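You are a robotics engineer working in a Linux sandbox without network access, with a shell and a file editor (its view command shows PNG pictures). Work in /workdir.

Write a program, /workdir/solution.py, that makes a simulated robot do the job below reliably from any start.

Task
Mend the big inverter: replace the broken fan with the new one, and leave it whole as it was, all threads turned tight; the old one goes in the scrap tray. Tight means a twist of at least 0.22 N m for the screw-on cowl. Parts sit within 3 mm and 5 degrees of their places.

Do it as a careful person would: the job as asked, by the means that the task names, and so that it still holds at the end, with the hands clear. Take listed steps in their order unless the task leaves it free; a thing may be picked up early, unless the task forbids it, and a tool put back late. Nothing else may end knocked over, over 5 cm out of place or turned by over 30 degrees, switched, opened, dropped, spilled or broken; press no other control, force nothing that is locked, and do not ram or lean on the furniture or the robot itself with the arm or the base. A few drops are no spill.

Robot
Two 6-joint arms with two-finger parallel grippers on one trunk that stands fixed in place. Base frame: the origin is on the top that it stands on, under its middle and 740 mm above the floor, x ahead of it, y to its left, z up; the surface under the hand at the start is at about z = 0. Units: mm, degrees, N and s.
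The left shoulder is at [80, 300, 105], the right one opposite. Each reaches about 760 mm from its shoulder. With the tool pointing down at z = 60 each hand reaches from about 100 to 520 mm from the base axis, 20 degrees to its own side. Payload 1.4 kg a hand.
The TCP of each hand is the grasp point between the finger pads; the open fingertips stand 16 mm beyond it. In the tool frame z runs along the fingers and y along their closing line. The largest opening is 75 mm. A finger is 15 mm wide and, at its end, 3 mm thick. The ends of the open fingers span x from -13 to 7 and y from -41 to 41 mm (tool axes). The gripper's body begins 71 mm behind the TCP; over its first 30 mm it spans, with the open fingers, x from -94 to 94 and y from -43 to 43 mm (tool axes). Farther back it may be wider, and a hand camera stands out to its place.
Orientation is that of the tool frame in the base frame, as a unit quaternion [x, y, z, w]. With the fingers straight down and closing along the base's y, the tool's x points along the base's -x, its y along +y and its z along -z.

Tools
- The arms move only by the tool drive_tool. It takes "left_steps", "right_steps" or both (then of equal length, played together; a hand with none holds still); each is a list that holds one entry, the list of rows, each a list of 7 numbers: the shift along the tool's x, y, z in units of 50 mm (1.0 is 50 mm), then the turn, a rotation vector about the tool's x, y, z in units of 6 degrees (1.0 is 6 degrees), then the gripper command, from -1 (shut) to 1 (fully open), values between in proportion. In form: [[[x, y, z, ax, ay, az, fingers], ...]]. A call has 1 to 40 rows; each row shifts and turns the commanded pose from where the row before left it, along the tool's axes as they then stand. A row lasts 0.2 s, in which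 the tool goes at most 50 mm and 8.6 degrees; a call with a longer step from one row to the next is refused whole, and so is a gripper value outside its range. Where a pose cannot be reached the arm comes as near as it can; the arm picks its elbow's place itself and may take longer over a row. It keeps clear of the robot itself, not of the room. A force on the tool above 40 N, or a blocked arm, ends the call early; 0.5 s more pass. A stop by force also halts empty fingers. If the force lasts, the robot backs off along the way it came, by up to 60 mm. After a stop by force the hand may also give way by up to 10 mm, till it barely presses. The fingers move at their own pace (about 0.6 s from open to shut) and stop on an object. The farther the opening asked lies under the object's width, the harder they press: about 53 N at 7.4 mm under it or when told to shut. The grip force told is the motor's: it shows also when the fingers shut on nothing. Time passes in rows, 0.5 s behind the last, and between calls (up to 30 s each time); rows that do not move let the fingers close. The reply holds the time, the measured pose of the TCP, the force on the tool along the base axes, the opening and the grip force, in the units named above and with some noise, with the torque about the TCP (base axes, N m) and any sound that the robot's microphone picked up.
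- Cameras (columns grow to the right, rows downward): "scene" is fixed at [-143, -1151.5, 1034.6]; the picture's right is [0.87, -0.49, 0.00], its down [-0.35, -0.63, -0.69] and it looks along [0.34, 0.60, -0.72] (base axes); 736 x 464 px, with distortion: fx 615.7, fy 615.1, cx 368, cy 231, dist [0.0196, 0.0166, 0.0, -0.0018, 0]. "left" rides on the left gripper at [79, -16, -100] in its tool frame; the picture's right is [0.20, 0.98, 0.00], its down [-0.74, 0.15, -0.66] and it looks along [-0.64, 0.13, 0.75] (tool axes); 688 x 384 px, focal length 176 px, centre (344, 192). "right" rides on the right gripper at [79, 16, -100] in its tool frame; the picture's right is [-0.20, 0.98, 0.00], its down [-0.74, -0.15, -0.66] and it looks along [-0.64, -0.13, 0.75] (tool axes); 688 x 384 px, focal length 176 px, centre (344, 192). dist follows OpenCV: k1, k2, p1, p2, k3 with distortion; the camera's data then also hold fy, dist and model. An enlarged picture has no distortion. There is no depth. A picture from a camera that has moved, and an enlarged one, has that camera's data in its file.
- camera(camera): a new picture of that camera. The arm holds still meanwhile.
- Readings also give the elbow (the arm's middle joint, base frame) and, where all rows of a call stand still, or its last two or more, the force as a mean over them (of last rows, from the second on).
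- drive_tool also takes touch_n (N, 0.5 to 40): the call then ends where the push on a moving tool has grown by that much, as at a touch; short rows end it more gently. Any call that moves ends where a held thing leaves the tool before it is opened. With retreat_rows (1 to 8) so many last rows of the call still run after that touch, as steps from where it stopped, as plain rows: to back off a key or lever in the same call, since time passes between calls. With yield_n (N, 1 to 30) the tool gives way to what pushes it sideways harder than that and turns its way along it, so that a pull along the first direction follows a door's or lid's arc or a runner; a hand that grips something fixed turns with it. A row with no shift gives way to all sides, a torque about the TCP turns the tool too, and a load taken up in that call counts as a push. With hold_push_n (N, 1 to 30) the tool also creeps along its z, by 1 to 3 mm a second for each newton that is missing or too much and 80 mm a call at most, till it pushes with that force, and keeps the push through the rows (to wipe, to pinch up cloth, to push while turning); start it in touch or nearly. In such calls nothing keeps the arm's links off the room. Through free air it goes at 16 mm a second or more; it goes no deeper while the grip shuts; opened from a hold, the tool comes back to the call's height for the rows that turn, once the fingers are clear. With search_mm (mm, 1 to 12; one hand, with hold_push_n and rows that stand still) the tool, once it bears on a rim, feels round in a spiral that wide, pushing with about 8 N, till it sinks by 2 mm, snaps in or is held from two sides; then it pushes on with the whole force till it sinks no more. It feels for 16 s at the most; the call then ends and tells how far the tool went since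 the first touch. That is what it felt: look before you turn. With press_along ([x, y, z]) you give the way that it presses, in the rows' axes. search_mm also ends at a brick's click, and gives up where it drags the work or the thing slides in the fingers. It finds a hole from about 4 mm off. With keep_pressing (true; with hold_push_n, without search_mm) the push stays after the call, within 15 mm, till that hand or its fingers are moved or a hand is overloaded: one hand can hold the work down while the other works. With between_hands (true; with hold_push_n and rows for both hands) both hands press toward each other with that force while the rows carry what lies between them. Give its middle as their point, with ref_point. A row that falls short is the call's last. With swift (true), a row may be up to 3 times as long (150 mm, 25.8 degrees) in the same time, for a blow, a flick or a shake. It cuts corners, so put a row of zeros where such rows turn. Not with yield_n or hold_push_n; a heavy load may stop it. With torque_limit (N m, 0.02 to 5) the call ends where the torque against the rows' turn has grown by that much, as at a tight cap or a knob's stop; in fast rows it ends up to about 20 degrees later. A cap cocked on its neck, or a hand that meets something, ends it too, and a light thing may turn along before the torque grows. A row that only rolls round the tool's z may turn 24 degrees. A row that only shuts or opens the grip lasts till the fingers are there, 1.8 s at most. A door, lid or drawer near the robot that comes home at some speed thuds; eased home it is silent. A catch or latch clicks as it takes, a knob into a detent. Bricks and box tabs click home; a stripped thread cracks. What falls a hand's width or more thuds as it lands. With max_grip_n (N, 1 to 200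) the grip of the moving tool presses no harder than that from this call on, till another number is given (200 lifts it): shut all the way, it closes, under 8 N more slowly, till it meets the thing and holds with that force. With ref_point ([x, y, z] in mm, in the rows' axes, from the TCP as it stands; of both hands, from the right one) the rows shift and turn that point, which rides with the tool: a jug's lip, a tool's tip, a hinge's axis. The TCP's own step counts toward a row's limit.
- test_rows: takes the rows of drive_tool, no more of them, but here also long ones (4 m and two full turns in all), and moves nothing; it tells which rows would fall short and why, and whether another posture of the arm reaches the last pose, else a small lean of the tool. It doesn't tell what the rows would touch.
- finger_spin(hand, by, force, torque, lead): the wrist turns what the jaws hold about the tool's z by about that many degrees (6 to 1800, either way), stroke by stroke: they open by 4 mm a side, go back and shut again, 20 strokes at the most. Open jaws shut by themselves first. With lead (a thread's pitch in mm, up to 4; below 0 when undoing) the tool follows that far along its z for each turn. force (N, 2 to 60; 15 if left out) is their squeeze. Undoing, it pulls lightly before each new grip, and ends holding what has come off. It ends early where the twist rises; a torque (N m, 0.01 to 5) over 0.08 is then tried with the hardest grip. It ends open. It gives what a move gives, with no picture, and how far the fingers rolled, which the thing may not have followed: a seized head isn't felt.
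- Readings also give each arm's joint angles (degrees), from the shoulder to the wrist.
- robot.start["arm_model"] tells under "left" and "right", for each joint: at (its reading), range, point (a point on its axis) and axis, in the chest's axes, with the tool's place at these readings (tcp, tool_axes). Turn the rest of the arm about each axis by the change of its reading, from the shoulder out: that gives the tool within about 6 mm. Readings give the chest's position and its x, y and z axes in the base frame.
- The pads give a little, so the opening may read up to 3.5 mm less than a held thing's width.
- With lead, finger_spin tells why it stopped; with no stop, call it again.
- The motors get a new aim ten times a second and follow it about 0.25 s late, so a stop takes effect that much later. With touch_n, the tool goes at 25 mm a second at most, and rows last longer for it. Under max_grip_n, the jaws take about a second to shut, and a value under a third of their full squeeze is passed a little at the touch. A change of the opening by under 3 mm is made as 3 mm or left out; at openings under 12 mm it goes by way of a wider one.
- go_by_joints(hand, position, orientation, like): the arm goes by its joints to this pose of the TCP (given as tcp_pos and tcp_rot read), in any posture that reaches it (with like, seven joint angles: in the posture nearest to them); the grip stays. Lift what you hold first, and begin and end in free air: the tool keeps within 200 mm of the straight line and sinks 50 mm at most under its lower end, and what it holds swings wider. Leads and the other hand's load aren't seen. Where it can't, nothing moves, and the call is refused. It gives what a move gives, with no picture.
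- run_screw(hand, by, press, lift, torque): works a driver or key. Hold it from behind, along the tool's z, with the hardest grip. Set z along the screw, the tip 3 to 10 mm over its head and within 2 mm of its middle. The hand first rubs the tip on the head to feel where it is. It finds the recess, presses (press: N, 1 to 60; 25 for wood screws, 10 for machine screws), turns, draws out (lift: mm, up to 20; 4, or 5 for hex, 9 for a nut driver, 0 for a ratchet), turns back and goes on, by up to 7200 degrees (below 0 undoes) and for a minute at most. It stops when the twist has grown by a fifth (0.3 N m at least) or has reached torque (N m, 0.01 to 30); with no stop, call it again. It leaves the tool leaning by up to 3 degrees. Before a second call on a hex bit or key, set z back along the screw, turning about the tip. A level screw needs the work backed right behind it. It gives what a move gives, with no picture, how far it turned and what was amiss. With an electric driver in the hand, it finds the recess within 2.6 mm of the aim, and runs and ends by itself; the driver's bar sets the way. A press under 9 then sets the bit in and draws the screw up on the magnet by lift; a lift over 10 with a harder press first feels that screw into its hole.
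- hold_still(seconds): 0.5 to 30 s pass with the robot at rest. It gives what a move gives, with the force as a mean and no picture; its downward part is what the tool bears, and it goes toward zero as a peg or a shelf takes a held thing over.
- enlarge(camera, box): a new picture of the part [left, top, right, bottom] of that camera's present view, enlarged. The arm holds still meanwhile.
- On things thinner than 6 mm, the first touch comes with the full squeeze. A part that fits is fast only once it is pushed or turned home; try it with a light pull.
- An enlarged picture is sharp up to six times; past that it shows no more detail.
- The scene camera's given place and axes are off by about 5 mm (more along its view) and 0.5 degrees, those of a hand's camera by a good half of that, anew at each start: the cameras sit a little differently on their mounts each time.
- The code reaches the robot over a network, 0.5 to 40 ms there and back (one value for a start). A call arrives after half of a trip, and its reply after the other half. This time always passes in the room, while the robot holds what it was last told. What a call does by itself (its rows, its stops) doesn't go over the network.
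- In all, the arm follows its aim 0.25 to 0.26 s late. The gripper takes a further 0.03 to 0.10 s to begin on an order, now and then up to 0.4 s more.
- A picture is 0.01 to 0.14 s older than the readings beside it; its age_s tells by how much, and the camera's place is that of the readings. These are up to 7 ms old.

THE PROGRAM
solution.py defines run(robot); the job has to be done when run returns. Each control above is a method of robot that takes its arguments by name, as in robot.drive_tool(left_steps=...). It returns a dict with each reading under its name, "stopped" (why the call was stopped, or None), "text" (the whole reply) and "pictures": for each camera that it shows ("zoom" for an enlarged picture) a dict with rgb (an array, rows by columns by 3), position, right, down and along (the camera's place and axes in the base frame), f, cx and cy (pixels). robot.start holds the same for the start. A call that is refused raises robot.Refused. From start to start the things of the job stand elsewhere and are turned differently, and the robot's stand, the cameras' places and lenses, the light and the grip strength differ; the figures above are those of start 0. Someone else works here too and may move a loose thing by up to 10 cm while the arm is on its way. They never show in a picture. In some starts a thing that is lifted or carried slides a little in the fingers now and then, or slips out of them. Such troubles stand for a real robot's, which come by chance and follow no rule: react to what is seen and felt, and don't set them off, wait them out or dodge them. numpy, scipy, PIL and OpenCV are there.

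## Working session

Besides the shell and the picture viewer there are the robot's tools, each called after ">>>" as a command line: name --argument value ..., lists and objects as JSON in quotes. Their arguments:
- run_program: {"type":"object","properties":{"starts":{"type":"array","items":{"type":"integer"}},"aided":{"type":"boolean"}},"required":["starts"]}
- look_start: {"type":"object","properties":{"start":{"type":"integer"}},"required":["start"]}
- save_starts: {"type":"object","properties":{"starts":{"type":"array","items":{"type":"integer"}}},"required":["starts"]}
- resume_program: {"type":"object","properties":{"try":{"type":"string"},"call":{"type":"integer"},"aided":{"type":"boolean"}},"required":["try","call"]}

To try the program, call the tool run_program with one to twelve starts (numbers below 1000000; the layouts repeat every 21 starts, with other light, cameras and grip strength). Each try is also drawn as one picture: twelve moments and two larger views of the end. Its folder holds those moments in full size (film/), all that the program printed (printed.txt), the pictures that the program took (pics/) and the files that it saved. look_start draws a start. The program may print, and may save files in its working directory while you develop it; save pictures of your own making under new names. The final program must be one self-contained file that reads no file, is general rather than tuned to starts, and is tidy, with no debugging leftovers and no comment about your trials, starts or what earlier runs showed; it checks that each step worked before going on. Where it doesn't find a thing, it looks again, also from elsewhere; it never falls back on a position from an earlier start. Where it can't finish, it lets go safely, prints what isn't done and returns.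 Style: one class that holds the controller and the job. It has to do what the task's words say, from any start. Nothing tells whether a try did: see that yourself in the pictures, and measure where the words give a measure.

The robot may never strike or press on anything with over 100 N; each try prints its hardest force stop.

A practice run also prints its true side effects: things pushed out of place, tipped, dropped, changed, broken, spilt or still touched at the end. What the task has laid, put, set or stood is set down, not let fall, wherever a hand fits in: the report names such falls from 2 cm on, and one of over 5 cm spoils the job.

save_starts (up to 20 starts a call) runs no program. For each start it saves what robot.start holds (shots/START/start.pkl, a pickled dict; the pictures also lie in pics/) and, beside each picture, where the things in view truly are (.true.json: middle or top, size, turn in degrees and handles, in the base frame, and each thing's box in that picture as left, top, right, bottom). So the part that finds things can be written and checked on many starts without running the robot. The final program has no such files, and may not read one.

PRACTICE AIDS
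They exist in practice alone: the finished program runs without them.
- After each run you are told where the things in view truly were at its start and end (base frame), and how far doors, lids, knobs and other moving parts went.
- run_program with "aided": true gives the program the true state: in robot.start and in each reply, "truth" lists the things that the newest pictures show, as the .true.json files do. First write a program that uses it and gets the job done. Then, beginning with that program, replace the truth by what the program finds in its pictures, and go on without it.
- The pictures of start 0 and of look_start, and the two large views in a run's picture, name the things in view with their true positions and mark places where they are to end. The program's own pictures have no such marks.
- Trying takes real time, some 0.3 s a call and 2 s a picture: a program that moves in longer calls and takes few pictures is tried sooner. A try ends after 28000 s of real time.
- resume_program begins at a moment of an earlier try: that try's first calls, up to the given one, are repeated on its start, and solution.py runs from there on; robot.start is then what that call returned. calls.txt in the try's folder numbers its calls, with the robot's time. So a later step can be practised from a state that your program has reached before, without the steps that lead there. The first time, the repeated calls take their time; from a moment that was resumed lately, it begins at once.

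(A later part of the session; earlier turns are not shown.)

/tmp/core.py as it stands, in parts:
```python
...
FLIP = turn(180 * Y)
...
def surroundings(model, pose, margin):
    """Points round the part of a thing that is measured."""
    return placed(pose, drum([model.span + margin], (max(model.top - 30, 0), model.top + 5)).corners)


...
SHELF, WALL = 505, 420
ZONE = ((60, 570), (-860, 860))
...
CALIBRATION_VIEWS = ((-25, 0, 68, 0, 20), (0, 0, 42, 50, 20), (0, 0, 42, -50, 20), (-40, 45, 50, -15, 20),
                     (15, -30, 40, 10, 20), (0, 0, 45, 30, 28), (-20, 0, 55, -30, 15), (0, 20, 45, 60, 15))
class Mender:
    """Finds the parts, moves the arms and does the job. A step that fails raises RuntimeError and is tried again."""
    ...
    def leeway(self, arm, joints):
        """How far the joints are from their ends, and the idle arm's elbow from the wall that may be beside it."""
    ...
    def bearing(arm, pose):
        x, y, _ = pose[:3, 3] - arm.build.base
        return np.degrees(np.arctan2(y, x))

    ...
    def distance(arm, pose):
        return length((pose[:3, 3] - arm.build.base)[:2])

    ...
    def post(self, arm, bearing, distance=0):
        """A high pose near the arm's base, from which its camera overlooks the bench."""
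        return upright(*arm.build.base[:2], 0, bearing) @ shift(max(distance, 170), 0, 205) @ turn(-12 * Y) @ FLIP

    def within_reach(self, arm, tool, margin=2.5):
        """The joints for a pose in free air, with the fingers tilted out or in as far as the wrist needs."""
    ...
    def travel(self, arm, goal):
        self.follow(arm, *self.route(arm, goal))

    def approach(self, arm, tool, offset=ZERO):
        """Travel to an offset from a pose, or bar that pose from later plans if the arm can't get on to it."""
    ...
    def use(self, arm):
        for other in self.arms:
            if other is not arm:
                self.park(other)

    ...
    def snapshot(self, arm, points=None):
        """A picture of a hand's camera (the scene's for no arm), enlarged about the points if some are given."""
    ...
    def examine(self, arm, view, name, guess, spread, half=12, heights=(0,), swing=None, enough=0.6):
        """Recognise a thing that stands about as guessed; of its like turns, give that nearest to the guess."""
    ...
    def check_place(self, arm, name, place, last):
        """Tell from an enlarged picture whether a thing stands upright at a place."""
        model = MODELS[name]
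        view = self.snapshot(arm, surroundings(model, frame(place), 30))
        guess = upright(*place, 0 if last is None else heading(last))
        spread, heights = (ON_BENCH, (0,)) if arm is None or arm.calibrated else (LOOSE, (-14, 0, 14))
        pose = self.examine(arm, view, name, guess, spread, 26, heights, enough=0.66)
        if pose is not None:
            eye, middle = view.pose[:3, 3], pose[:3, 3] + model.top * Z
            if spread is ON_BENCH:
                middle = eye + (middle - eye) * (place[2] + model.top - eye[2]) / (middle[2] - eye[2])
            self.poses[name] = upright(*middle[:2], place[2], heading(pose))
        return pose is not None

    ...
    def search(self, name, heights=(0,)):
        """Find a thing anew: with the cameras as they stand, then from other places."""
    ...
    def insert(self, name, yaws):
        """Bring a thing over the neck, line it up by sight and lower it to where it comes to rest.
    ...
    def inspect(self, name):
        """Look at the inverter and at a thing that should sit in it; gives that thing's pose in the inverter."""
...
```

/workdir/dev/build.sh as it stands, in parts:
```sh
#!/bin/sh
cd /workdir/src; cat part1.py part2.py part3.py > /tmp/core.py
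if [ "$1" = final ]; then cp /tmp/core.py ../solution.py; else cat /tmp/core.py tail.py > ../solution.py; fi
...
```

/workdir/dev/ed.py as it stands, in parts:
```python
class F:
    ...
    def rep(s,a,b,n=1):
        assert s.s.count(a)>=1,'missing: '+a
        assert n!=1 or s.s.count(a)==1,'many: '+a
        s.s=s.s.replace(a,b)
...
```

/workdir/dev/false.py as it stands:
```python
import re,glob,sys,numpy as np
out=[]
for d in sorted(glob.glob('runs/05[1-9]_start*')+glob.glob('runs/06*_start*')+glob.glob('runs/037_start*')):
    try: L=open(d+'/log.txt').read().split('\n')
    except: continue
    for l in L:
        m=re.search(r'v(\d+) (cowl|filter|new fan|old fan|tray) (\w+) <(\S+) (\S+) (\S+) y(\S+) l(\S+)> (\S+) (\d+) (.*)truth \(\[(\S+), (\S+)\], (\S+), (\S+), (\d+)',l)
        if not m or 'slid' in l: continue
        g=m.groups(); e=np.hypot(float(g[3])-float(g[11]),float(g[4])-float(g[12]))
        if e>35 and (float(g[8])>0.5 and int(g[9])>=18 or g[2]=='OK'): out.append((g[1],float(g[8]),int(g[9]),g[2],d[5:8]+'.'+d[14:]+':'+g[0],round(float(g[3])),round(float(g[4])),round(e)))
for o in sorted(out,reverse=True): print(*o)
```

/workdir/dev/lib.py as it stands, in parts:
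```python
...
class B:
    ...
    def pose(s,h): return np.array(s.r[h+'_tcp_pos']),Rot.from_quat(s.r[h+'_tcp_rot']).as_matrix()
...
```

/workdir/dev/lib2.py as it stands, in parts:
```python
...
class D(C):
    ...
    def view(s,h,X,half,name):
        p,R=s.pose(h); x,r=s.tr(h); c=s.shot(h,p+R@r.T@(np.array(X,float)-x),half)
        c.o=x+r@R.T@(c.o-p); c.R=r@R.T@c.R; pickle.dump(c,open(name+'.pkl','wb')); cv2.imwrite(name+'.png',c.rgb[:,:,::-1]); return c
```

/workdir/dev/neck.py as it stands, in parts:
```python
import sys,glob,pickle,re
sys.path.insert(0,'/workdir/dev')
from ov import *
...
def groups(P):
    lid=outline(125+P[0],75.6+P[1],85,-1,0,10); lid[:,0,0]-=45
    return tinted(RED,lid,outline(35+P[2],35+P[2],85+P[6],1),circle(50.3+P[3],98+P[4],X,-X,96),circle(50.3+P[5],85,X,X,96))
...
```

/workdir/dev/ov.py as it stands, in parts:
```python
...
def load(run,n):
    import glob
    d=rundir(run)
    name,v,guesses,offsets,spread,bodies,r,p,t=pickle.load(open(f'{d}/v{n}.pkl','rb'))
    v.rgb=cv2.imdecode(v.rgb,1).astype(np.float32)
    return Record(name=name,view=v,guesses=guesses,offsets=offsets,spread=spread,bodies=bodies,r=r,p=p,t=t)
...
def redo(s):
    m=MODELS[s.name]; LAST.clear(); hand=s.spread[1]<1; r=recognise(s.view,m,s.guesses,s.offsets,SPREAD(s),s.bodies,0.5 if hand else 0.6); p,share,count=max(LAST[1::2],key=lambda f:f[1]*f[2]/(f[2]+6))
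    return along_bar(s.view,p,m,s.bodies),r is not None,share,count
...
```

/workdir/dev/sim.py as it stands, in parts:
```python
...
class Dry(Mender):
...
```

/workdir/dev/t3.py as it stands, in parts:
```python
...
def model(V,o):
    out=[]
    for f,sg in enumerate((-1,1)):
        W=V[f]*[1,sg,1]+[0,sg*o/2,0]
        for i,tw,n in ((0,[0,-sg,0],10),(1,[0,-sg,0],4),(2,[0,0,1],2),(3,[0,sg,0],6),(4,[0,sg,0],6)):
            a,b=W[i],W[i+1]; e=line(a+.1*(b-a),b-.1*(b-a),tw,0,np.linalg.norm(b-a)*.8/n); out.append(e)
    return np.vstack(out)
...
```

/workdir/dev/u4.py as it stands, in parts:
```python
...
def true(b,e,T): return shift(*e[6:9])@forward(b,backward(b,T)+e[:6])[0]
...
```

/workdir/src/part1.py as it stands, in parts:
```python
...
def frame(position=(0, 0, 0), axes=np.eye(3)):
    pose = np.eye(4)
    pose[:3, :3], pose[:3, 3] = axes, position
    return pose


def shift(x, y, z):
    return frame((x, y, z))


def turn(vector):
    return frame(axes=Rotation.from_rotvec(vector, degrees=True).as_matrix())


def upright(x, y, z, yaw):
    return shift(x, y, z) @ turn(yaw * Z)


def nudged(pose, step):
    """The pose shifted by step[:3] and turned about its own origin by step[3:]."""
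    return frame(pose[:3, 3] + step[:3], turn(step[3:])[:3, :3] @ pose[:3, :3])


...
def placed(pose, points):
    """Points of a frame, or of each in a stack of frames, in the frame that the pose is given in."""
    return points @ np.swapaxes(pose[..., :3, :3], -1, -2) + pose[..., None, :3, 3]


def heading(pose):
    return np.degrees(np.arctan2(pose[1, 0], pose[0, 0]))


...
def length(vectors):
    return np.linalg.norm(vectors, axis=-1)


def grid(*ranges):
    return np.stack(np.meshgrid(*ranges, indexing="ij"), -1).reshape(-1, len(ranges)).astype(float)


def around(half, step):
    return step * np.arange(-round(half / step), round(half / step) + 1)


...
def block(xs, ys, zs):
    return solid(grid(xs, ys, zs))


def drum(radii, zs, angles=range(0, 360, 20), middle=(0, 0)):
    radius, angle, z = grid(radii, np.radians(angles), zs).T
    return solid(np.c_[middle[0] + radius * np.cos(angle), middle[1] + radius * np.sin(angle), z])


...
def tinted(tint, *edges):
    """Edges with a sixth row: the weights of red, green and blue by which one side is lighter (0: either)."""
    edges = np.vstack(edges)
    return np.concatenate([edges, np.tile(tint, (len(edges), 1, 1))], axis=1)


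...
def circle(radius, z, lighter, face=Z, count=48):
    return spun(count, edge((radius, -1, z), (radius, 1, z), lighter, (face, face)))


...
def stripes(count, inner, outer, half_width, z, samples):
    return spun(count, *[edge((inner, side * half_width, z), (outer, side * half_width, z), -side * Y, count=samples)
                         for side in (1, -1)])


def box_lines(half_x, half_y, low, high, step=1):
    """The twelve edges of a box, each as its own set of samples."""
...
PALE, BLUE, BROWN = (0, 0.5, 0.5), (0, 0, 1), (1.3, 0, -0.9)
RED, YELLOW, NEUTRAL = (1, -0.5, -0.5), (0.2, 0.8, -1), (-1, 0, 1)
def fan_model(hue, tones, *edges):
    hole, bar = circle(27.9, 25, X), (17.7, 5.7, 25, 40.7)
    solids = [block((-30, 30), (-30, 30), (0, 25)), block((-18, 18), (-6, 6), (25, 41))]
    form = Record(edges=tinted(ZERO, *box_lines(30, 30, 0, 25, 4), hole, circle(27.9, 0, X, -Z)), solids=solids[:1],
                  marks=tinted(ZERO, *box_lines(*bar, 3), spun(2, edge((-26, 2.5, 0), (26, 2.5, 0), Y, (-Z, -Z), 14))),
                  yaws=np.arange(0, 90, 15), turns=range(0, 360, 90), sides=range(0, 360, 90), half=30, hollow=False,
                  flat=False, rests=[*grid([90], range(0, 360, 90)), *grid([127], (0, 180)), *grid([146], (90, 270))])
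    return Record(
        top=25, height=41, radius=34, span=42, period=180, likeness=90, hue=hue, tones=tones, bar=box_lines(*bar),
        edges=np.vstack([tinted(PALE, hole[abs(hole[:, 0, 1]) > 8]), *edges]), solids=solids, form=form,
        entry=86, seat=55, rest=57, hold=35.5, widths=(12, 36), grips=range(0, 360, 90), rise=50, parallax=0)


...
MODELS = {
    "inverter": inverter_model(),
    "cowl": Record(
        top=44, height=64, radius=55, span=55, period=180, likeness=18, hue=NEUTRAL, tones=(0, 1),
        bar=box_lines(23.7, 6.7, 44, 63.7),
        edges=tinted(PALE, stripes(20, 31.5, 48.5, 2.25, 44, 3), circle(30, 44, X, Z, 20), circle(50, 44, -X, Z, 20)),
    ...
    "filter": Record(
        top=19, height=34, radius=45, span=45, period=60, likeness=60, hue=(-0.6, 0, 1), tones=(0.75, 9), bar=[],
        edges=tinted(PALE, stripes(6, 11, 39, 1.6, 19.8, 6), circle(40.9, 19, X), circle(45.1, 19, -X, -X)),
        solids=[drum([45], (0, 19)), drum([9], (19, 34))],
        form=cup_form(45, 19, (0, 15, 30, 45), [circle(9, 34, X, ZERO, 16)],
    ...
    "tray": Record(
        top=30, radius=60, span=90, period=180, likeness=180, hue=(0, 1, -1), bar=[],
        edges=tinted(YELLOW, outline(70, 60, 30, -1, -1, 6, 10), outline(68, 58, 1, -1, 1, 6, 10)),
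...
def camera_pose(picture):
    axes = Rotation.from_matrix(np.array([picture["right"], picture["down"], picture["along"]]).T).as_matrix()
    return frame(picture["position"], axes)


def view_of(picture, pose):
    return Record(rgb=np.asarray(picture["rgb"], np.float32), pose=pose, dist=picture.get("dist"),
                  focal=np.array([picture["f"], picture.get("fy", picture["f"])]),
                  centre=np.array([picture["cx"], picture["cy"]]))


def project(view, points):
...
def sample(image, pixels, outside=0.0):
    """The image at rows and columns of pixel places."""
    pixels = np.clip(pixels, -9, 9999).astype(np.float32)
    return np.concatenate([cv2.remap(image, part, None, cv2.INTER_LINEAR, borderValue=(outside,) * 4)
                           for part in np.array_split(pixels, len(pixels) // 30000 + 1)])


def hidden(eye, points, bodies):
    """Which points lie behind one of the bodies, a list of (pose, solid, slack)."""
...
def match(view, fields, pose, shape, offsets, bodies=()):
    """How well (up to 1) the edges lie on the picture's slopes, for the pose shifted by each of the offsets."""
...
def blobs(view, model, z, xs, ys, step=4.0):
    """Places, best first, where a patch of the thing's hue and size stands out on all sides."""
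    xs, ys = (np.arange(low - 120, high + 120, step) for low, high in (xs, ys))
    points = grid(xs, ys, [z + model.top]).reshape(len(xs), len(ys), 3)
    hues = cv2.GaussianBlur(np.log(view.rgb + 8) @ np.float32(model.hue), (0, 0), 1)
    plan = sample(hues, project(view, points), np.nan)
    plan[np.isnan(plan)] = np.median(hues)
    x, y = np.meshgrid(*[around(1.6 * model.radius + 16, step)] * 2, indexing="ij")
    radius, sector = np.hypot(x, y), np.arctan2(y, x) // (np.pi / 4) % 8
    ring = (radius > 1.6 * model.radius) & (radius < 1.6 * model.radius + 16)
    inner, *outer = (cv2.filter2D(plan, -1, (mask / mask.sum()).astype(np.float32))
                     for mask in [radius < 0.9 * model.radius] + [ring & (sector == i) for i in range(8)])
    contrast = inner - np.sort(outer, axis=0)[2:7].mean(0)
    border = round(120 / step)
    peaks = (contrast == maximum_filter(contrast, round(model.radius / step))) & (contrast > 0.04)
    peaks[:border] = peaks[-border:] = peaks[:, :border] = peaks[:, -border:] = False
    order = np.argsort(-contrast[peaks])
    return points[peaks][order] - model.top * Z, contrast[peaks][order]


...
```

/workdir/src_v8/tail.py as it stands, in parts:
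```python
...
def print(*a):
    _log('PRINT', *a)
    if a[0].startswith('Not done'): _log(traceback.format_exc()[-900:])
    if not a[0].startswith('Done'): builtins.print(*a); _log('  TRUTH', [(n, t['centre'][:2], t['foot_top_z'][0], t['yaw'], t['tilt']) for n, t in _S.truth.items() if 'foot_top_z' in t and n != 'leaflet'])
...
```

View /workdir/pics/a.png

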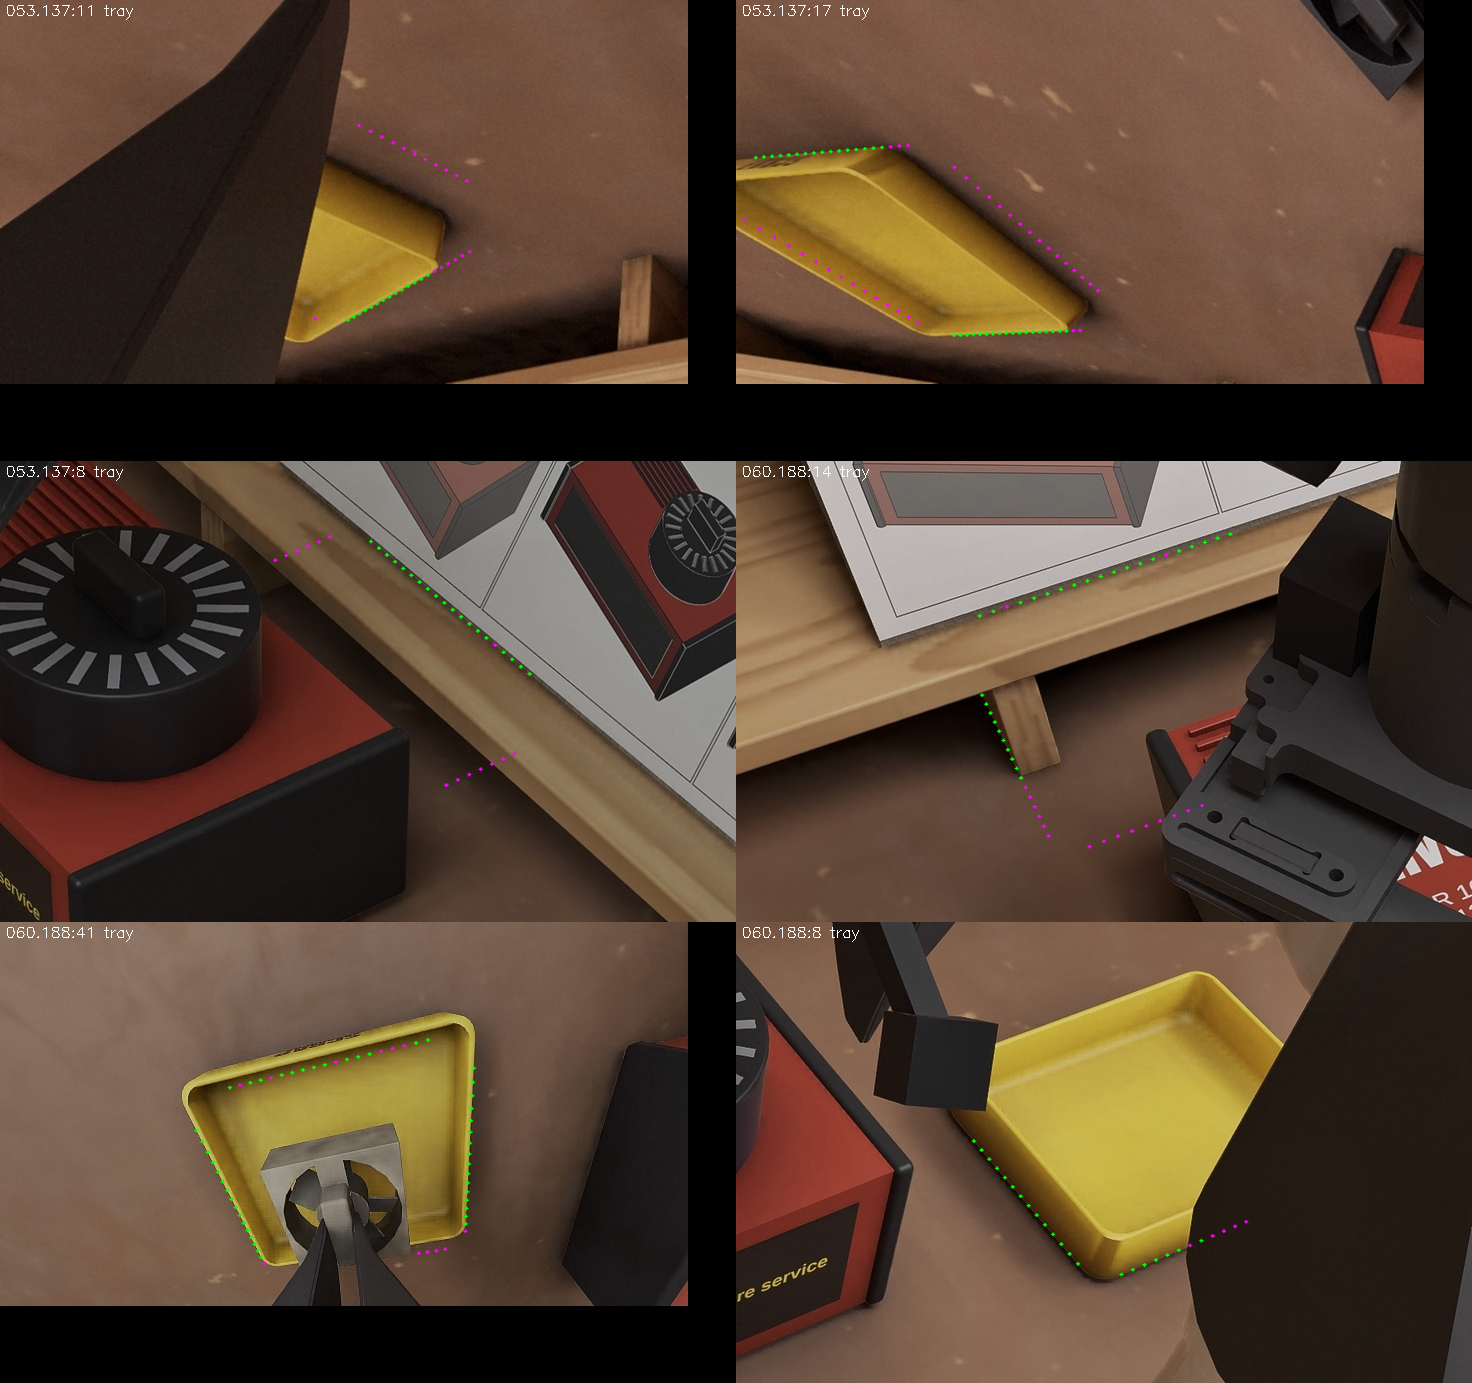

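```bash
cd /workdir; ls runs/060_start188/pics | head -8; cat > dev/tray.py <<'EOF'
import sys,glob,pickle,re
sys.path.insert(0,'/workdir/dev')
from ov import *
np.set_printoptions(precision=2,suppress=True,linewidth=200)
m=MODELS['tray']; T=[];Fa=[]
for d in sorted(glob.glob('/workdir/runs/05[13679]_start*')+glob.glob('/workdir/runs/060_start*')):
    run=d.split('/')[-1].replace('_start','.')
    for x in re.finditer(r'v(\d+) tray (\w+)',open(d+'/log.txt').read()):
        s=load(run,x.group(1))
        if s.t is None: continue
        g=s.guesses[0]; e=length(g[:2,3]-s.t['centre'][:2]); pts=placed(g,grid(around(40,8),around(40,8),[25]))
        pts=pts[~hidden(s.view.pose[:3,3],pts,s.bodies)]
        if len(pts)==0: continue
        c=sample(s.view.rgb,project(s.view,pts)[None])[0]; y=(c@YELLOW)/(c.sum(1)+10)
        (T if e<70 else Fa).append((np.percentile(y,70).round(2),run,x.group(1),x.group(2),round(e)))
print(len(T),sorted(T)[:8]); print(len(Fa),sorted(Fa)[::-1][:10]); print([t for t in T if t[3]=='FAIL'])
EOF
python dev/tray.py | sed 's/np.float64//g'
```

```text
000_left.json
000_left.png
000_right.json
000_right.png
000_scene.json
000_scene.png
008_scene.json
008_scene.png
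183 [((0.2), '051.111', '8', 'OK', 17), ((0.2), '060.187', '36', 'OK', 21), ((0.21), '051.112', '8', 'OK', 26), ((0.21), '060.192', '12', 'OK', 22), ((0.22), '051.114', '8', 'OK', 17), ((0.22), '056.139', '8', 'OK', 27), ((0.22), '056.141', '64', 'OK', 4), ((0.22), '056.141', '67', 'OK', 4)]
144 [((0.25), '053.137', '21', 'FAIL', 74), ((0.23), '059.179', '13', 'FAIL', 707), ((0.23), '059.176', '8', 'FAIL', 80), ((0.23), '051.113', '8', 'FAIL', 77), ((0.22), '053.137', '12', 'FAIL', 696), ((0.22), '053.132', '8', 'FAIL', 77), ((0.19), '057.159', '12', 'FAIL', 813), ((0.19), '053.137', '22', 'FAIL', 708), ((0.17), '060.194', '12', 'FAIL', 871), ((0.17), '059.179', '12', 'FAIL', 218)]
[((0.25), '051.109', '11', 'FAIL', 55), ((0.26), '053.134', '8', 'FAIL', 34), ((0.28), '053.137', '11', 'FAIL', 46), ((0.28), '053.137', '17', 'FAIL', 42), ((0.28), '053.137', '61', 'FAIL', 35), ((0.28), '053.137', '62', 'FAIL', 65), ((0.25), '056.146', '11', 'FAIL', 47), ((0.22), '057.153', '11', 'FAIL', 18), ((0.23), '057.153', '14', 'FAIL', 57), ((0.25), '057.156', '11', 'FAIL', 66), ((0.25), '059.177', '11', 'FAIL', 66), ((0.28), '059.179', '11', 'FAIL', 47), ((0.25), '060.188', '8', 'FAIL', 48), ((0.26), '060.188', '11', 'FAIL', 47), ((0.25), '060.190', '11', 'FAIL', 56), ((0.22), '060.195', '11', 'FAIL', 57)]
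```

```bash
cd /workdir; cat > dev/tray2.py <<'EOF'
import sys,glob,pickle,re,json
sys.path.insert(0,'/workdir/dev')
from ov import *
np.set_printoptions(precision=2,suppress=True,linewidth=200)
m=MODELS['tray']; T=[];Fa=[]
for d in sorted(glob.glob('/workdir/runs/05[13679]_start*')+glob.glob('/workdir/runs/060_start*')):
    log=open(d+'/log.txt').read()
    x=re.search(r'tray OK .*truth \(\[(\S+), (\S+)\]',log); t=np.array([float(x.group(1)),float(x.group(2))])
    a=int(re.search(r'\[(\d+)\] +search tray',log).group(1)); b=int(re.search(r'\[(\d+)\] +search new fan',log).group(1))
    for f in sorted(glob.glob(d+'/pics/*.json')):
        n,cam=re.match(r'(\d+)_(\w+)',f.split('/')[-1]).groups()
        if cam=='zoom' or not a<=int(n)<=b: continue
        p=json.load(open(f)); p['rgb']=cv2.imread(f[:-4]+'png')[...,::-1]
        if 'position' not in p: print(p.keys()); break
        v=view_of(p,camera_pose(p)); pl,c=blobs(v,m,0,*ZONE); e=length(pl[:,:2]-t); tag=d[-12:]+':'+n+cam
        if (e<110).any(): T.append((c[e<110].max().round(2),tag))
        if (e>160).any(): Fa.append((c[e>160].max().round(2),tag,pl[e>160][0,:2].tolist()))
print(len(T),np.percentile([t[0] for t in T],[5,10,25,50]),sorted(T)[:12]); print(len(Fa),sorted(Fa)[::-1][:12])
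EOF
python dev/tray2.py | sed 's/np.float32//g'
```

```text
73 [0.13 0.17 0.33 0.6 ] [((0.05), '060_start190:055scene'), ((0.08), '059_start177:056scene'), ((0.09), '057_start159:057scene'), ((0.11), '057_start157:050scene'), ((0.15), '060_start190:045scene'), ((0.17), '053_start137:046scene'), ((0.17), '053_start137:059scene'), ((0.17), '053_start137:070scene'), ((0.17), '053_start137:082scene'), ((0.17), '053_start137:091scene'), ((0.23), '060_start195:050right'), ((0.24), '053_start132:049right')]
78 [((0.26), '053_start128:041right', [568.0, -108.0]), ((0.25), '059_start179:058scene', [560.0, 140.0]), ((0.25), '059_start179:047scene', [560.0, 140.0]), ((0.24), '051_start109:048right', [548.0, -64.0]), ((0.23), '060_start190:044right', [544.0, -144.0]), ((0.23), '056_start142:046left', [552.0, 372.0]), ((0.21), '060_start195:043right', [552.0, -276.0]), ((0.21), '060_start194:039right', [556.0, -524.0]), ((0.2), '057_start153:050right', [544.0, -428.0]), ((0.2), '053_start132:043right', [544.0, -424.0]), ((0.2), '051_start113:039right', [508.0, -36.0]), ((0.19), '060_start194:052scene', [520.0, -468.0])]
```

```bash
cd /workdir; cat > dev/tray3.py <<'EOF'
import sys,glob,pickle,re,time
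sys.path.insert(0,'/workdir/dev')
from ov import *
from multiprocessing import Pool
m=MODELS['tray']; SH=(np.eye(4),block((SHELF, 700), (-1000, 1000), (45, 72)),0)
def one(a):
    run,n,was=a; s=load(run,n)
    if s.t is None or s.offsets[:,0].max()<25: return None
    s.offsets=grid(around(45,2),around(45,2),np.unique(s.offsets[:,2])); s.bodies=list(s.bodies)+[SH]; t0=time.time()
    p,ok,share,count=redo(s); return (run,n,was,round(length(p[:2,3]-s.t['centre'][:2])),round(float(share),2),count,round(time.time()-t0,1))
jobs=[]
for d in sorted(glob.glob('/workdir/runs/05[13679]_start*')+glob.glob('/workdir/runs/060_start*')):
    run=d.split('/')[-1].replace('_start','.')
    jobs+=[(run,x.group(1),x.group(2)) for x in re.finditer(r'v(\d+) tray (\w+)',open(d+'/log.txt').read())]
R=[r for r in Pool(4).map(one,jobs) if r]
ok=lambda r:r[4]>=0.66 and r[5]>=22
print('lost',[r for r in R if r[2]=='OK' and not ok(r)]); print('gained',[r for r in R if r[2]!='OK' and ok(r)])
print('off',[r for r in R if ok(r) and r[3]>14]); print('false',sorted([r for r in R if r[3]>50 and r[5]>15],key=lambda r:-r[4])[:6]); print(max(r[6] for r in R))
EOF
nproc; time python dev/tray3.py
```

```text
2
lost [('051.111', '8', 'OK', 3, 0.6, 43, 2.4)]
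gained [('051.109', '11', 'FAIL', 16, 0.88, 23, 0.7), ('053.134', '8', 'FAIL', 7, 0.86, 37, 1.8), ('053.137', '17', 'FAIL', 9, 0.94, 62, 2.9), ('053.137', '62', 'FAIL', 21, 0.87, 39, 1.8), ('056.146', '11', 'FAIL', 13, 1.0, 25, 0.9), ('057.153', '11', 'FAIL', 16, 0.82, 59, 2.6), ('060.188', '11', 'FAIL', 14, 1.0, 27, 1.1), ('060.190', '11', 'FAIL', 11, 0.88, 23, 1.5)]
off [('051.103', '8', 'OK', 19, 0.97, 70, 3.1), ('051.104', '8', 'OK', 17, 0.93, 37, 1.8), ('051.106', '9', 'OK', 21, 0.97, 70, 1.1), ('051.109', '11', 'FAIL', 16, 0.88, 23, 0.7), ('053.133', '11', 'OK', 25, 1.0, 53, 1.7), ('053.136', '8', 'OK', 17, 0.94, 68, 1.2), ('053.137', '34', 'OK', 26, 1.0, 64, 5.2), ('053.137', '62', 'FAIL', 21, 0.87, 39, 1.8), ('053.137', '68', 'OK', 19, 0.97, 30, 1.9), ('056.144', '8', 'OK', 15, 0.96, 69, 1.5), ('057.153', '11', 'FAIL', 16, 0.82, 59, 2.6), ('057.153', '17', 'OK', 16, 0.83, 60, 2.3), ('059.183', '8', 'OK', 21, 0.86, 63, 2.0), ('060.187', '8', 'OK', 19, 0.83, 60, 2.4), ('060.192', '12', 'OK', 15, 0.72, 52, 2.0)]
false [('057.156', '14', 'FAIL', 291, 1.0, 19, 0.8), ('057.157', '9', 'FAIL', 325, 0.61, 19, 1.2), ('059.179', '9', 'FAIL', 777, 0.53, 19, 1.8), ('053.131', '11', 'FAIL', 300, 0.44, 23, 0.9), ('051.110', '10', 'FAIL', 754, 0.43, 21, 2.3), ('053.131', '10', 'FAIL', 754, 0.42, 20, 1.1)]
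5.2
real	1m32.176s
user	2m56.427s
sys	0m4.697s
```

```bash
cd /workdir; cat > /tmp/e.py <<'EOF'
import sys; sys.path.insert(0,'/workdir/dev')
from ed import F
with F('part1.py') as f:
    f.rep("& (contrast > 0.04)","& (contrast > model.contrast)")
    f.rep("""likeness=90, hue=hue, tones=tones, bar=box_lines(*bar),
        edges=np.vstack([tinted(PALE, hole[abs(hole[:, 0, 1]) > 8]), *edges]), solids=solids, form=form,
""","""likeness=90, hue=hue, contrast=0.04, tones=tones, form=form,
        edges=np.vstack([tinted(PALE, hole[abs(hole[:, 0, 1]) > 8]), *edges]), bar=box_lines(*bar), solids=solids,
""")
    f.rep("likeness=18, hue=NEUTRAL, tones=(0, 1),","likeness=18, hue=NEUTRAL, contrast=0.04, tones=(0, 1),")
    f.rep("""likeness=60, hue=(-0.6, 0, 1), tones=(0.75, 9), bar=[],
        edges=tinted(PALE, stripes(6, 11, 39, 1.6, 19.8, 6), circle(40.9, 19, X), circle(45.1, 19, -X, -X)),
""","""likeness=60, hue=(-0.6, 0, 1), contrast=0.04, tones=(0.75, 9),
        bar=[], edges=tinted(PALE, stripes(6, 11, 39, 1.6, 19.8, 6), circle(40.9, 19, X), circle(45.1, 19, -X, -X)),
""")
    f.rep("hue=(0, 1, -1), bar=[],","hue=(0, 1, -1), contrast=0.3, bar=[],")
with F('part3.py') as f:
    f.rep('''        model = MODELS[name]
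        view = self.snapshot(arm, surroundings(model, frame(place), 30))
''','''        model = MODELS[name]
        half = max(model.span / 2, 26)
        view = self.snapshot(arm, surroundings(model, frame(place), half + 4))
''')
    f.rep("pose = self.examine(arm, view, name, guess, spread, 26, heights, enough=0.66)","pose = self.examine(arm, view, name, guess, spread, half, heights, enough=0.66)")
EOF
python /tmp/e.py; dev/build.sh; awk 'length>120' /tmp/core.py; python - <<'EOF'
import re,glob,numpy as np
# how many lookouts did the new fan search need, and how near were misses
for d in sorted(glob.glob('/workdir/runs/05[13679]_start*')+glob.glob('/workdir/runs/060_start*')):
    L=open(d+'/log.txt').read(); a=L.index('search new fan'); b=L.index('Done: find'); s=L[a:b]
    for m in re.finditer(r'v(\d+) new fan FAIL <(\S+) (\S+) \S+ \S+ \S+> (\S+) (\d+) +truth \(\[(\S+), (\S+)\]',s):
        e=np.hypot(float(m[2])-float(m[6]),float(m[3])-float(m[7]))
        if e<80: print(d[-12:],m[1],round(e),m[4],m[5],s.count('approach'))
    s=L[:L.index('calibrate')]
    if 'FAIL' in s or 'approach' in s: print('cowl',d[-12:],s.count('FAIL'),s.count('approach'))
EOF
```

```text
cowl 051_start106 1 0
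cowl 053_start127 3 1
cowl 053_start129 3 1
cowl 053_start133 3 1
cowl 053_start138 3 1
cowl 056_start145 3 1
cowl 056_start148 3 1
057_start153 20 16 0.43 39 1
cowl 057_start153 3 1
cowl 057_start154 3 1
cowl 057_start160 5 1
cowl 057_start161 3 1
cowl 059_start175 3 1
cowl 059_start180 3 1
cowl 060_start191 3 1
cowl 060_start192 4 1
cowl 060_start198 3 1
```

```bash
cd /workdir; cat dev/mc.py; cat dev/sim.py; python - <<'EOF'
import json,glob,numpy as np
for s in range(21):
    f=glob.glob(f'/workdir/shots/{s}/pics/*scene*.true.json')
    T={}
    for g in glob.glob(f'/workdir/shots/{s}/pics/*.true.json'):
        j=json.load(open(g)); j=j if isinstance(j,list) else j.get('things',j)
        for t in j: T[t['name']]=t
    print(s,*[f"{n[:8]}({T[n]['centre'][0]:.0f},{T[n]['centre'][1]:.0f},{T[n]['yaw']:.0f})" for n in ('big inverter','screw-on cowl','new fan','scrap tray') if n in T and 'centre' in T[n]])
EOF
```

```text
"""Monte Carlo: parts moved by the other worker; can they still be taken?"""
import sys,os; os.environ['OMP_NUM_THREADS']='1'; os.environ['OPENBLAS_NUM_THREADS']='1'; sys.path.insert(0,'/workdir/dev')
from sim import *
import copy
class Dry2(Dry):
    def calibrate(s,arm,name): arm.calibrated=True; s.out.append('cal')
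    def drag(s,arm,name):
        s.t0=None; r=Mender.drag(s,arm,name)
        if r: s.poses[name]=shift(*s.step)@s.poses[name]; s.out.append('drag')
        return r
    def line(s,arm,tool,step):
        if abs(step[2])<1 and length(step)>40: s.step=step*.8
        return Mender.line(s,arm,tool,step)
    def settle(s,arm,tool,*a): s.glide(arm,tool)
def job(a):
    s,N=a; rng=np.random.default_rng(s); m=mk(s); m.__class__=Dry2; m.rng=rng; m.out=[]; m.bad=0; m.low=99; m.main.calibrated=True
    for a in m.arms: m.drive(a,m.within_reach(a,a.home)[None])
    res=[]; spots={}
    for n in('cowl','filter'):
        m.poses[n]=m.poses['inverter']@shift(0,0,MODELS[n].seat); m.set_aside(n); spots[n]=m.poses[n][:2,3].round().tolist()
    m.poses['old fan']=m.poses['tray']@shift(0,0,4)
    for n,yaws in(('new fan',[(0,0),(180,0)]),('filter',[(y,0) for y in range(0,360,60)]),('cowl',[(y,0) for y in range(0,360,15)])):
        pts=np.vstack([p.corners for p in MODELS[n].solids]); 
        for k in range(N+1):
            for _ in range(200):
                p=frame(turn(rng.uniform(0,360)*Z)[:3,0]*rng.uniform(50,100)*(k>0))@m.poses[n]
                P=placed(p,pts); fixed=[(np.eye(4),drum([50],(0,90)))]+[(np.eye(4),drum([45],(0,90),middle=a.build.base)) for a in m.arms]
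                if k==0 or m.clearance(P,m.things(n)+fixed)>5 and m.clearance(p[None,:3,3]+10*Z,m.things(n))>25 and P[:,0].min()>20 and abs(P[:,1]).max()<(850 if P[0,1]*m.main.side>0 else 440): break
            d=copy.deepcopy(m); d.poses[n]=p; d.out=[]; ok=0
            for _ in range(3):
                try: arm=d.take(n,lambda:d.seats(n,yaws)); d.deliver(arm,d.seats(n,yaws),45); ok=1; break
                except RuntimeError as e: d.out.append('!'+str(e)[:14])
            res.append((s,n,ok,p[:2,3].round().astype(int).tolist(),' '.join(d.out),k))
        m.poses[n]=m.poses['inverter']@shift(0,0,MODELS[n].seat)
    return res,spots
if __name__=='__main__':
    from multiprocessing import Pool
    N=int(sys.argv[1]); L=[int(x) for x in sys.argv[2:]] or range(21); tot={}
    with Pool(2) as P:
        for res,spots in P.imap(job,[(s,N) for s in L]):
            print(res[0][0],*[f'{n[0]}{p[0]:.0f},{p[1]:.0f}' for n,p in spots.items()],'nom',[r[4] for r in res if r[5]==0][0],'|',*[f'{r[1][0]}{r[3][0]},{r[3][1]}{r[4][-15:][:9]}' for r in res if not r[2]][:6],flush=True)
            for r in res: tot.setdefault(r[1],[]).append(r[2])
    print({n:f'{len(v)-sum(v)}/{len(v)}' for n,v in tot.items()})
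"""Kinematic dry run of set_aside for tumbled things: planner + routes, no physics."""
import sys,os; os.environ['OMP_NUM_THREADS']='1'; os.environ['OPENBLAS_NUM_THREADS']='1'; sys.path.insert(0,'/workdir/dev')
from plans import *
ATT={'cowl':[(155,90),(180,0),(90,None)],'filter':[(180,0),(157,None)],'new fan':[(90,0),(90,90),(146,90),(127,0),(-1,None)]}
class Dry(Mender):
    def call(s,c,**k): return {'text':'','stopped':None}
    def drive(s,arm,joints,*a,**k):
        if len(joints)==0: raise ValueError('empty')
        s.low=min(s.low,s.leeway(arm,joints).min())
        arm.joints=joints[-1]; arm.reading=arm.command=forward(arm.build,arm.joints)[0]; return {'stopped':None}
    def set_fingers(s,arm,o): arm.opening=min(o,75)
    def clasp(s,arm,name,grip):
        arm.opening=grip.width; arm.grip=grip; arm.held=nudged(np.linalg.inv(grip.pose),s.rng.normal(0,1,6)*(2,0,2,0,2,0)); s.out.append(f'w{grip.width}')
    def look(s,*a): return True
    def search(s,*a): pass
    def check_load(s,arm): arm.measured=False
    def put(s,arm,place):
        name=arm.load; Mender.put(s,arm,place); s.out[-1]+=f'>{lean(place):.0f}'
        if name in s.fallen: s.poses[name]=shift(*s.rng.normal(0,8,2),0)@s.poses[name]
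    def approach(s,*a):
        r=Mender.approach(s,*a); s.bad+=not r; return r
def job(a):
    s,name,k,seed=a; rng=np.random.default_rng(seed); m=mk(s); m.__class__=Dry; m.rng=rng; m.out=[]; m.bad=0; m.low=99
    m.main.calibrated=True; mod=MODELS[name]; tilt,roll=ATT[name][k]; neck=m.poses['inverter'][:3,3]
    for a in m.arms: m.drive(a,m.within_reach(a,a.home)[None])
    m.poses.pop(name,None); pts=np.vstack([p.corners for p in mod.solids])
    for _ in range(3000):
        R=turn(rng.uniform(0,360)*Z)@turn((tilt if tilt>0 else rng.uniform(20,100))*Y)@turn((rng.uniform(0,360) if roll is None else roll)*Z)
        if tilt<0: p=frame(neck+[0,0,90+lean(R)*.08]-R[:3,2]*12.5)@R; break
        p=frame(neck+[*rng.uniform(-280,280,2),-placed(R,pts)[:,2].min()])@R
        if m.clearance(placed(p,pts),m.things()+m.furniture(m.main))>2 and m.distance(m.main,p)<500 and p[0,3]>80 and not m.on_inverter(middle_of(mod,p),20): break
    m.poses[name]=p; m.fallen={name}; t0=time.time(); d=m.distance(m.main,p); ok=0
    for _ in range(3):
        try: m.set_aside(name); ok=1; break
        except RuntimeError as e: m.out.append('!'+str(e)[:14])
    return name,k,ok,' '.join(m.out) if ok else f'{s}/{seed} r{d:.0f} @{p[0,3]:.0f},{p[1,3]:.0f} '+' '.join(m.out),time.time()-t0,m.bad
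if __name__=='__main__':
    from multiprocessing import Pool; from collections import Counter
    N=int(sys.argv[1]); jobs=[(i*2%21,n,k,i*100+k) for n in (sys.argv[2:] or ATT) for k in range(len(ATT[n])) for i in range(N)]
    res=[]
    with Pool(2) as P:
        for r in P.imap_unordered(job,jobs):
            res.append(r)
            if r[4]>25: print(str(r)[:90],flush=True)
    for key in sorted({r[:2] for r in res}):
        R=[r for r in res if r[:2]==key]; print(key[0],ATT[key[0]][key[1]],sum(r[2] for r in R),'/',len(R),f'max {max(r[4] for r in R):.0f}s','refused',sum(r[5] for r in R),dict(Counter(r[3] for r in R if r[2]).most_common(6)),[r[3][:60] for r in R if not r[2]][:4])
0 big inve(292,-315,-123) screw-on(267,-353,-123) new fan(253,-46,-151) scrap tr(198,-585,-67)
1 big inve(332,-179,-110) screw-on(317,-221,-107) new fan(148,126,-136) scrap tr(344,-570,-99)
2 big inve(338,-162,-58) screw-on(362,-200,-58) new fan(451,57,173) scrap tr(431,-522,-104)
3 big inve(300,-354,-75) screw-on(312,-397,-75) new fan(349,-87,113) scrap tr(235,-614,-82)
4 big inve(324,-163,-51) screw-on(352,-197,-51) new fan(132,170,-113) scrap tr(334,-570,-99)
5 big inve(356,-313,-137) screw-on(323,-344,-129) new fan(307,-90,26) scrap tr(273,-618,-114)
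6 big inve(344,-263,-73) screw-on(357,-306,-73) new fan(334,-36,-41) scrap tr(256,-532,-81)
7 big inve(323,-196,-158) screw-on(282,-213,-154) new fan(133,89,-63) scrap tr(210,-457,-124)
8 big inve(243,-153,-78) screw-on(252,-197,-77) new fan(460,61,-74) scrap tr(435,-467,-127)
9 big inve(344,-149,-96) screw-on(339,-194,-88) new fan(99,9,87) scrap tr(297,-566,-53)
10 big inve(277,-156,-162) screw-on(234,-170,-162) new fan(299,188,-85) scrap tr(422,-478,-72)
11 big inve(402,321,-89) screw-on(403,276,-89) new fan(190,200,48) scrap tr(414,-150,-72)
12 big inve(359,-201,-92) screw-on(358,-246,-92) new fan(121,-170,103) scrap tr(296,-593,-76)
13 big inve(280,-311,-124) screw-on(255,-348,-124) new fan(309,-71,-132) scrap tr(227,-573,-55)
14 big inve(358,-151,-91) screw-on(358,-196,-91) new fan(298,196,77) scrap tr(365,-539,-119)
15 big inve(422,-299,-94) screw-on(420,-344,-94) new fan(396,-97,-176) scrap tr(225,-608,-117)
16 big inve(339,321,-53) screw-on(366,285,-53) new fan(314,627,-174) scrap tr(307,-79,-75)
17 big inve(362,-145,-111) screw-on(346,-187,-111) new fan(376,176,48) scrap tr(333,-451,-124)
18 big inve(298,-240,-133) screw-on(267,-273,-133) new fan(181,-28,113) scrap tr(229,-643,-109)
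19 big inve(375,-279,-94) screw-on(372,-324,-94) new fan(174,-92,16) scrap tr(294,-622,-53)
20 big inve(364,-264,-90) screw-on(364,-309,-23) new fan(261,-74,36) scrap tr(311,-551,-91)
```

```bash
cd /workdir; cat dev/plans.py | head -40
```

```text
import sys,pickle,json,glob,time; sys.path.insert(0,'/workdir/dev')
from ov import *
def mk(s):
    m=Mender(Record(start=pickle.load(open(f'/workdir/shots/{s}/start.pkl','rb')))); T={}
    for f in glob.glob(f'/workdir/shots/{s}/pics/*.true.json')+glob.glob(f'/workdir/shots/{s}/*.true.json'):
        d=json.load(open(f))
        for t in (d if isinstance(d,list) else d.get('things',d)): T[t['name']]=t
    c=T['screw-on cowl']['centre']; m.poses['inverter']=upright(*c[:2],0,T['big inverter']['yaw'])
    m.main=m.arms[int(c[1]<0)]
    for n in('new fan','tray'): t=T[TN.get(n,n)]; m.poses[n]=upright(*t['centre'][:2],0,t['yaw'])
    for a in m.arms: a.lag=np.zeros(6)
    return m
if __name__=='__main__':
  for s in range(21):
    m=mk(s); out=[str(s)]; t0=time.time()
    for n in('cowl','filter'):
        m.poses[n]=m.poses['inverter']@shift(0,0,MODELS[n].seat); sp=m.free_spots(n); g,i=m.choose(m.main,n,sp,7,m.poses[n],usual_grips(MODELS[n])) or (None,None)
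        if g is None: out.append(n+' NONE'); continue
        m.poses[n]=sp[i][0]; out.append(f'{n} {sp[i][0][0,3]:.0f},{sp[i][0][1,3]:.0f}')
    m.poses['old fan']=m.poses['inverter']@shift(0,0,55)
    for n,goals in(('old fan',m.tray_places()),('new fan',m.seats('new fan',[(0,0),(180,0)]))):
        try:
            a,g,stop=m.plan(n,goals); out.append(f'| {n} {"main" if a is m.main else "OTHER"} tilt{180-lean(g.pose):.0f} {"" if stop is None else "via %.0f,%.0f"%tuple(stop[:2,3])}')
        except RuntimeError as e: out.append(str(e))
    print(*out,f'{time.time()-t0:.1f}s')
```

```bash
cd /workdir; cat > dev/lay.py <<'EOF'
"""Kinematic dry run of the whole job on random layouts."""
import sys,os; os.environ['OMP_NUM_THREADS']='1'; os.environ['OPENBLAS_NUM_THREADS']='1'; sys.path.insert(0,'/workdir/dev')
from mc import *
class Dry3(Dry2):
    def drive(s,arm,joints,*a,**k):
        l=s.leeway(arm,joints).min()
        if l<0: s.out.append(f'LEE{l:.0f}')
        Dry.drive(s,arm,joints); s.snapped=True; return {'stopped':None}
    def calibrate(s,arm,name):
        model=MODELS[name]; known=s.poses[name]; n=0; s.use(arm); s.set_fingers(arm,75)
        for x,y,z,swing,tilt in CALIBRATION_VIEWS:
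            spot=upright(*known[:3,3],s.bearing(arm,known))@upright(x,y,model.height+z,swing)
            n+=s.approach(arm,spot@turn(-tilt*Y)@FLIP)
        if n<5: s.out.append(f'CAL{n}')
        arm.calibrated=True
    def clasp(s,arm,name,grip):
        arm.opening=grip.width; arm.grip=grip; arm.held=nudged(np.linalg.inv(grip.pose),s.rng.normal(0,.7,6)*(2,0,2,0,1,0)); arm.fingers=-1
    def set_fingers(s,arm,o): arm.opening=min(o,75); arm.fingers=o/37.5-1
    def put(s,arm,place): Mender.put(s,arm,place); s.out.append(f'{arm.name[0]}put')
    def tighten(s,idle): return True
    def twist(s,angle,*a,**k):
        r=Mender.twist(s,angle,*a,**k); s.main.torque=0.1 if s.turned>20 else 0.9; return r
    def stay(s,arm,*a,**k): pass
    def seated(s,name): s.inspect(name); return True
    def survey(s):
        for a in s.arms: s.drive(a,s.within_reach(a,a.home)[None])
        true=dict(s.poses); s.poses={'cowl':true['cowl']}
        s.calibrate(s.main,'cowl'); g=true['cowl']; s.travel(s.main,s.post(s.main,s.bearing(s.main,g),s.distance(s.main,g)-90)); s.poses=true
def layout(rng):
    left=rng.random()<.3
    for _ in range(9999):
        inv=upright(rng.uniform(235,435),rng.uniform(140,365)*(1 if left else -1),0,rng.uniform(-170,-10)+180*(rng.random()<WIDE))
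        fan=upright(rng.uniform(95,465),inv[1,3]+rng.uniform(-130,380),0,rng.uniform(0,360)); tray=upright(rng.uniform(195,440),inv[1,3]-rng.uniform(230,480),0,rng.uniform(-130,-50))
        neck=inv@shift(45,0,0); P=lambda n,p:placed(p,np.vstack([q.corners for q in MODELS[n].solids])); I=[(neck,q) for q in MODELS['inverter'].solids]
        bases=[(np.eye(4),drum([50],(0,90),middle=b)) for b in((0,0),(60,300),(60,-300))]; C=Mender.clearance
        if P('inverter',neck)[:,0].max()<510 and tray[1,3]>-660 and min(C(P('new fan',fan),I),C(P('tray',tray),I))>55 and min(C(P(n,p),bases) for n,p in(('inverter',neck),('new fan',fan),('tray',tray)))>15 and length(fan[:2,3]-tray[:2,3])>170: return neck,fan,tray
WIDE=float(os.environ.get('WIDE',0))
def job(seed):
    rng=np.random.default_rng(seed); m=mk(seed%21); m.__class__=Dry3; m.rng=rng; m.out=[]; m.bad=0; m.low=99
    neck,fan,tray=layout(rng); m.poses={'inverter':neck,'new fan':fan,'tray':tray,'cowl':neck@upright(0,0,86,rng.uniform(-10,70))}; m.main=m.arms[int(neck[1,3]<0)]
    ok=1; t0=time.time()
    for step in (m.survey,m.remove_cowl,m.remove_filter,m.scrap_old_fan,m.fit_new_fan,m.fit_filter,m.fit_cowl,m.withdraw):
        for _ in range(4):
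            try: step(); break
            except RuntimeError as e: m.out.append(f'!{step.__name__}:{str(e)[:28]}')
        else: ok=0; break
    f=lambda p:f'{p[0,3]:.0f},{p[1,3]:.0f},{heading(p):.0f}'
    return ok,seed,f'neck {f(neck)} fan {f(fan)} tray {f(tray)}',m.out,time.time()-t0
if __name__=='__main__':
    from multiprocessing import Pool
    a,b=map(int,sys.argv[1:3]); n=0
    with Pool(2) as P:
        for ok,seed,lay,out,t in P.imap(job,range(a,b)):
            n+=ok; odd=list(dict.fromkeys(o for o in out if 'put' not in o))
            if odd or len(out)>5: print('ok' if ok else 'FAIL',seed,lay,odd[:4],len(out),f'{t:.0f}s',flush=True)
    print(n,'of',b-a)
EOF
time timeout 550 python dev/lay.py 0 60 2>&1 | tail -40
```

```text
ok 57 neck 309,-370,-116 fan 153,-240,-99 tray 266,-644,-115 ['drag', '!fit_new_fan:no grip on the new fan was w'] 5 3s
60 of 60
real	1m23.466s
user	2m43.117s
sys	0m0.485s
```

```bash
cd /workdir; time WIDE=0.25 timeout 570 python dev/lay.py 60 420 2>&1 | cut -c1-250 | tail -40
```

```text
FAIL 113 neck 279,130,-72 fan 465,296,61 tray 206,-235,-91 ['!fit_new_fan:no clear way for the right h'] 7 3s
FAIL 149 neck 238,152,-123 fan 228,437,-157 tray 225,-258,-91 ['!fit_new_fan:no clear way for the right h'] 7 3s
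real	9m30.018s
user	0m0.668s
sys	0m0.081s
```

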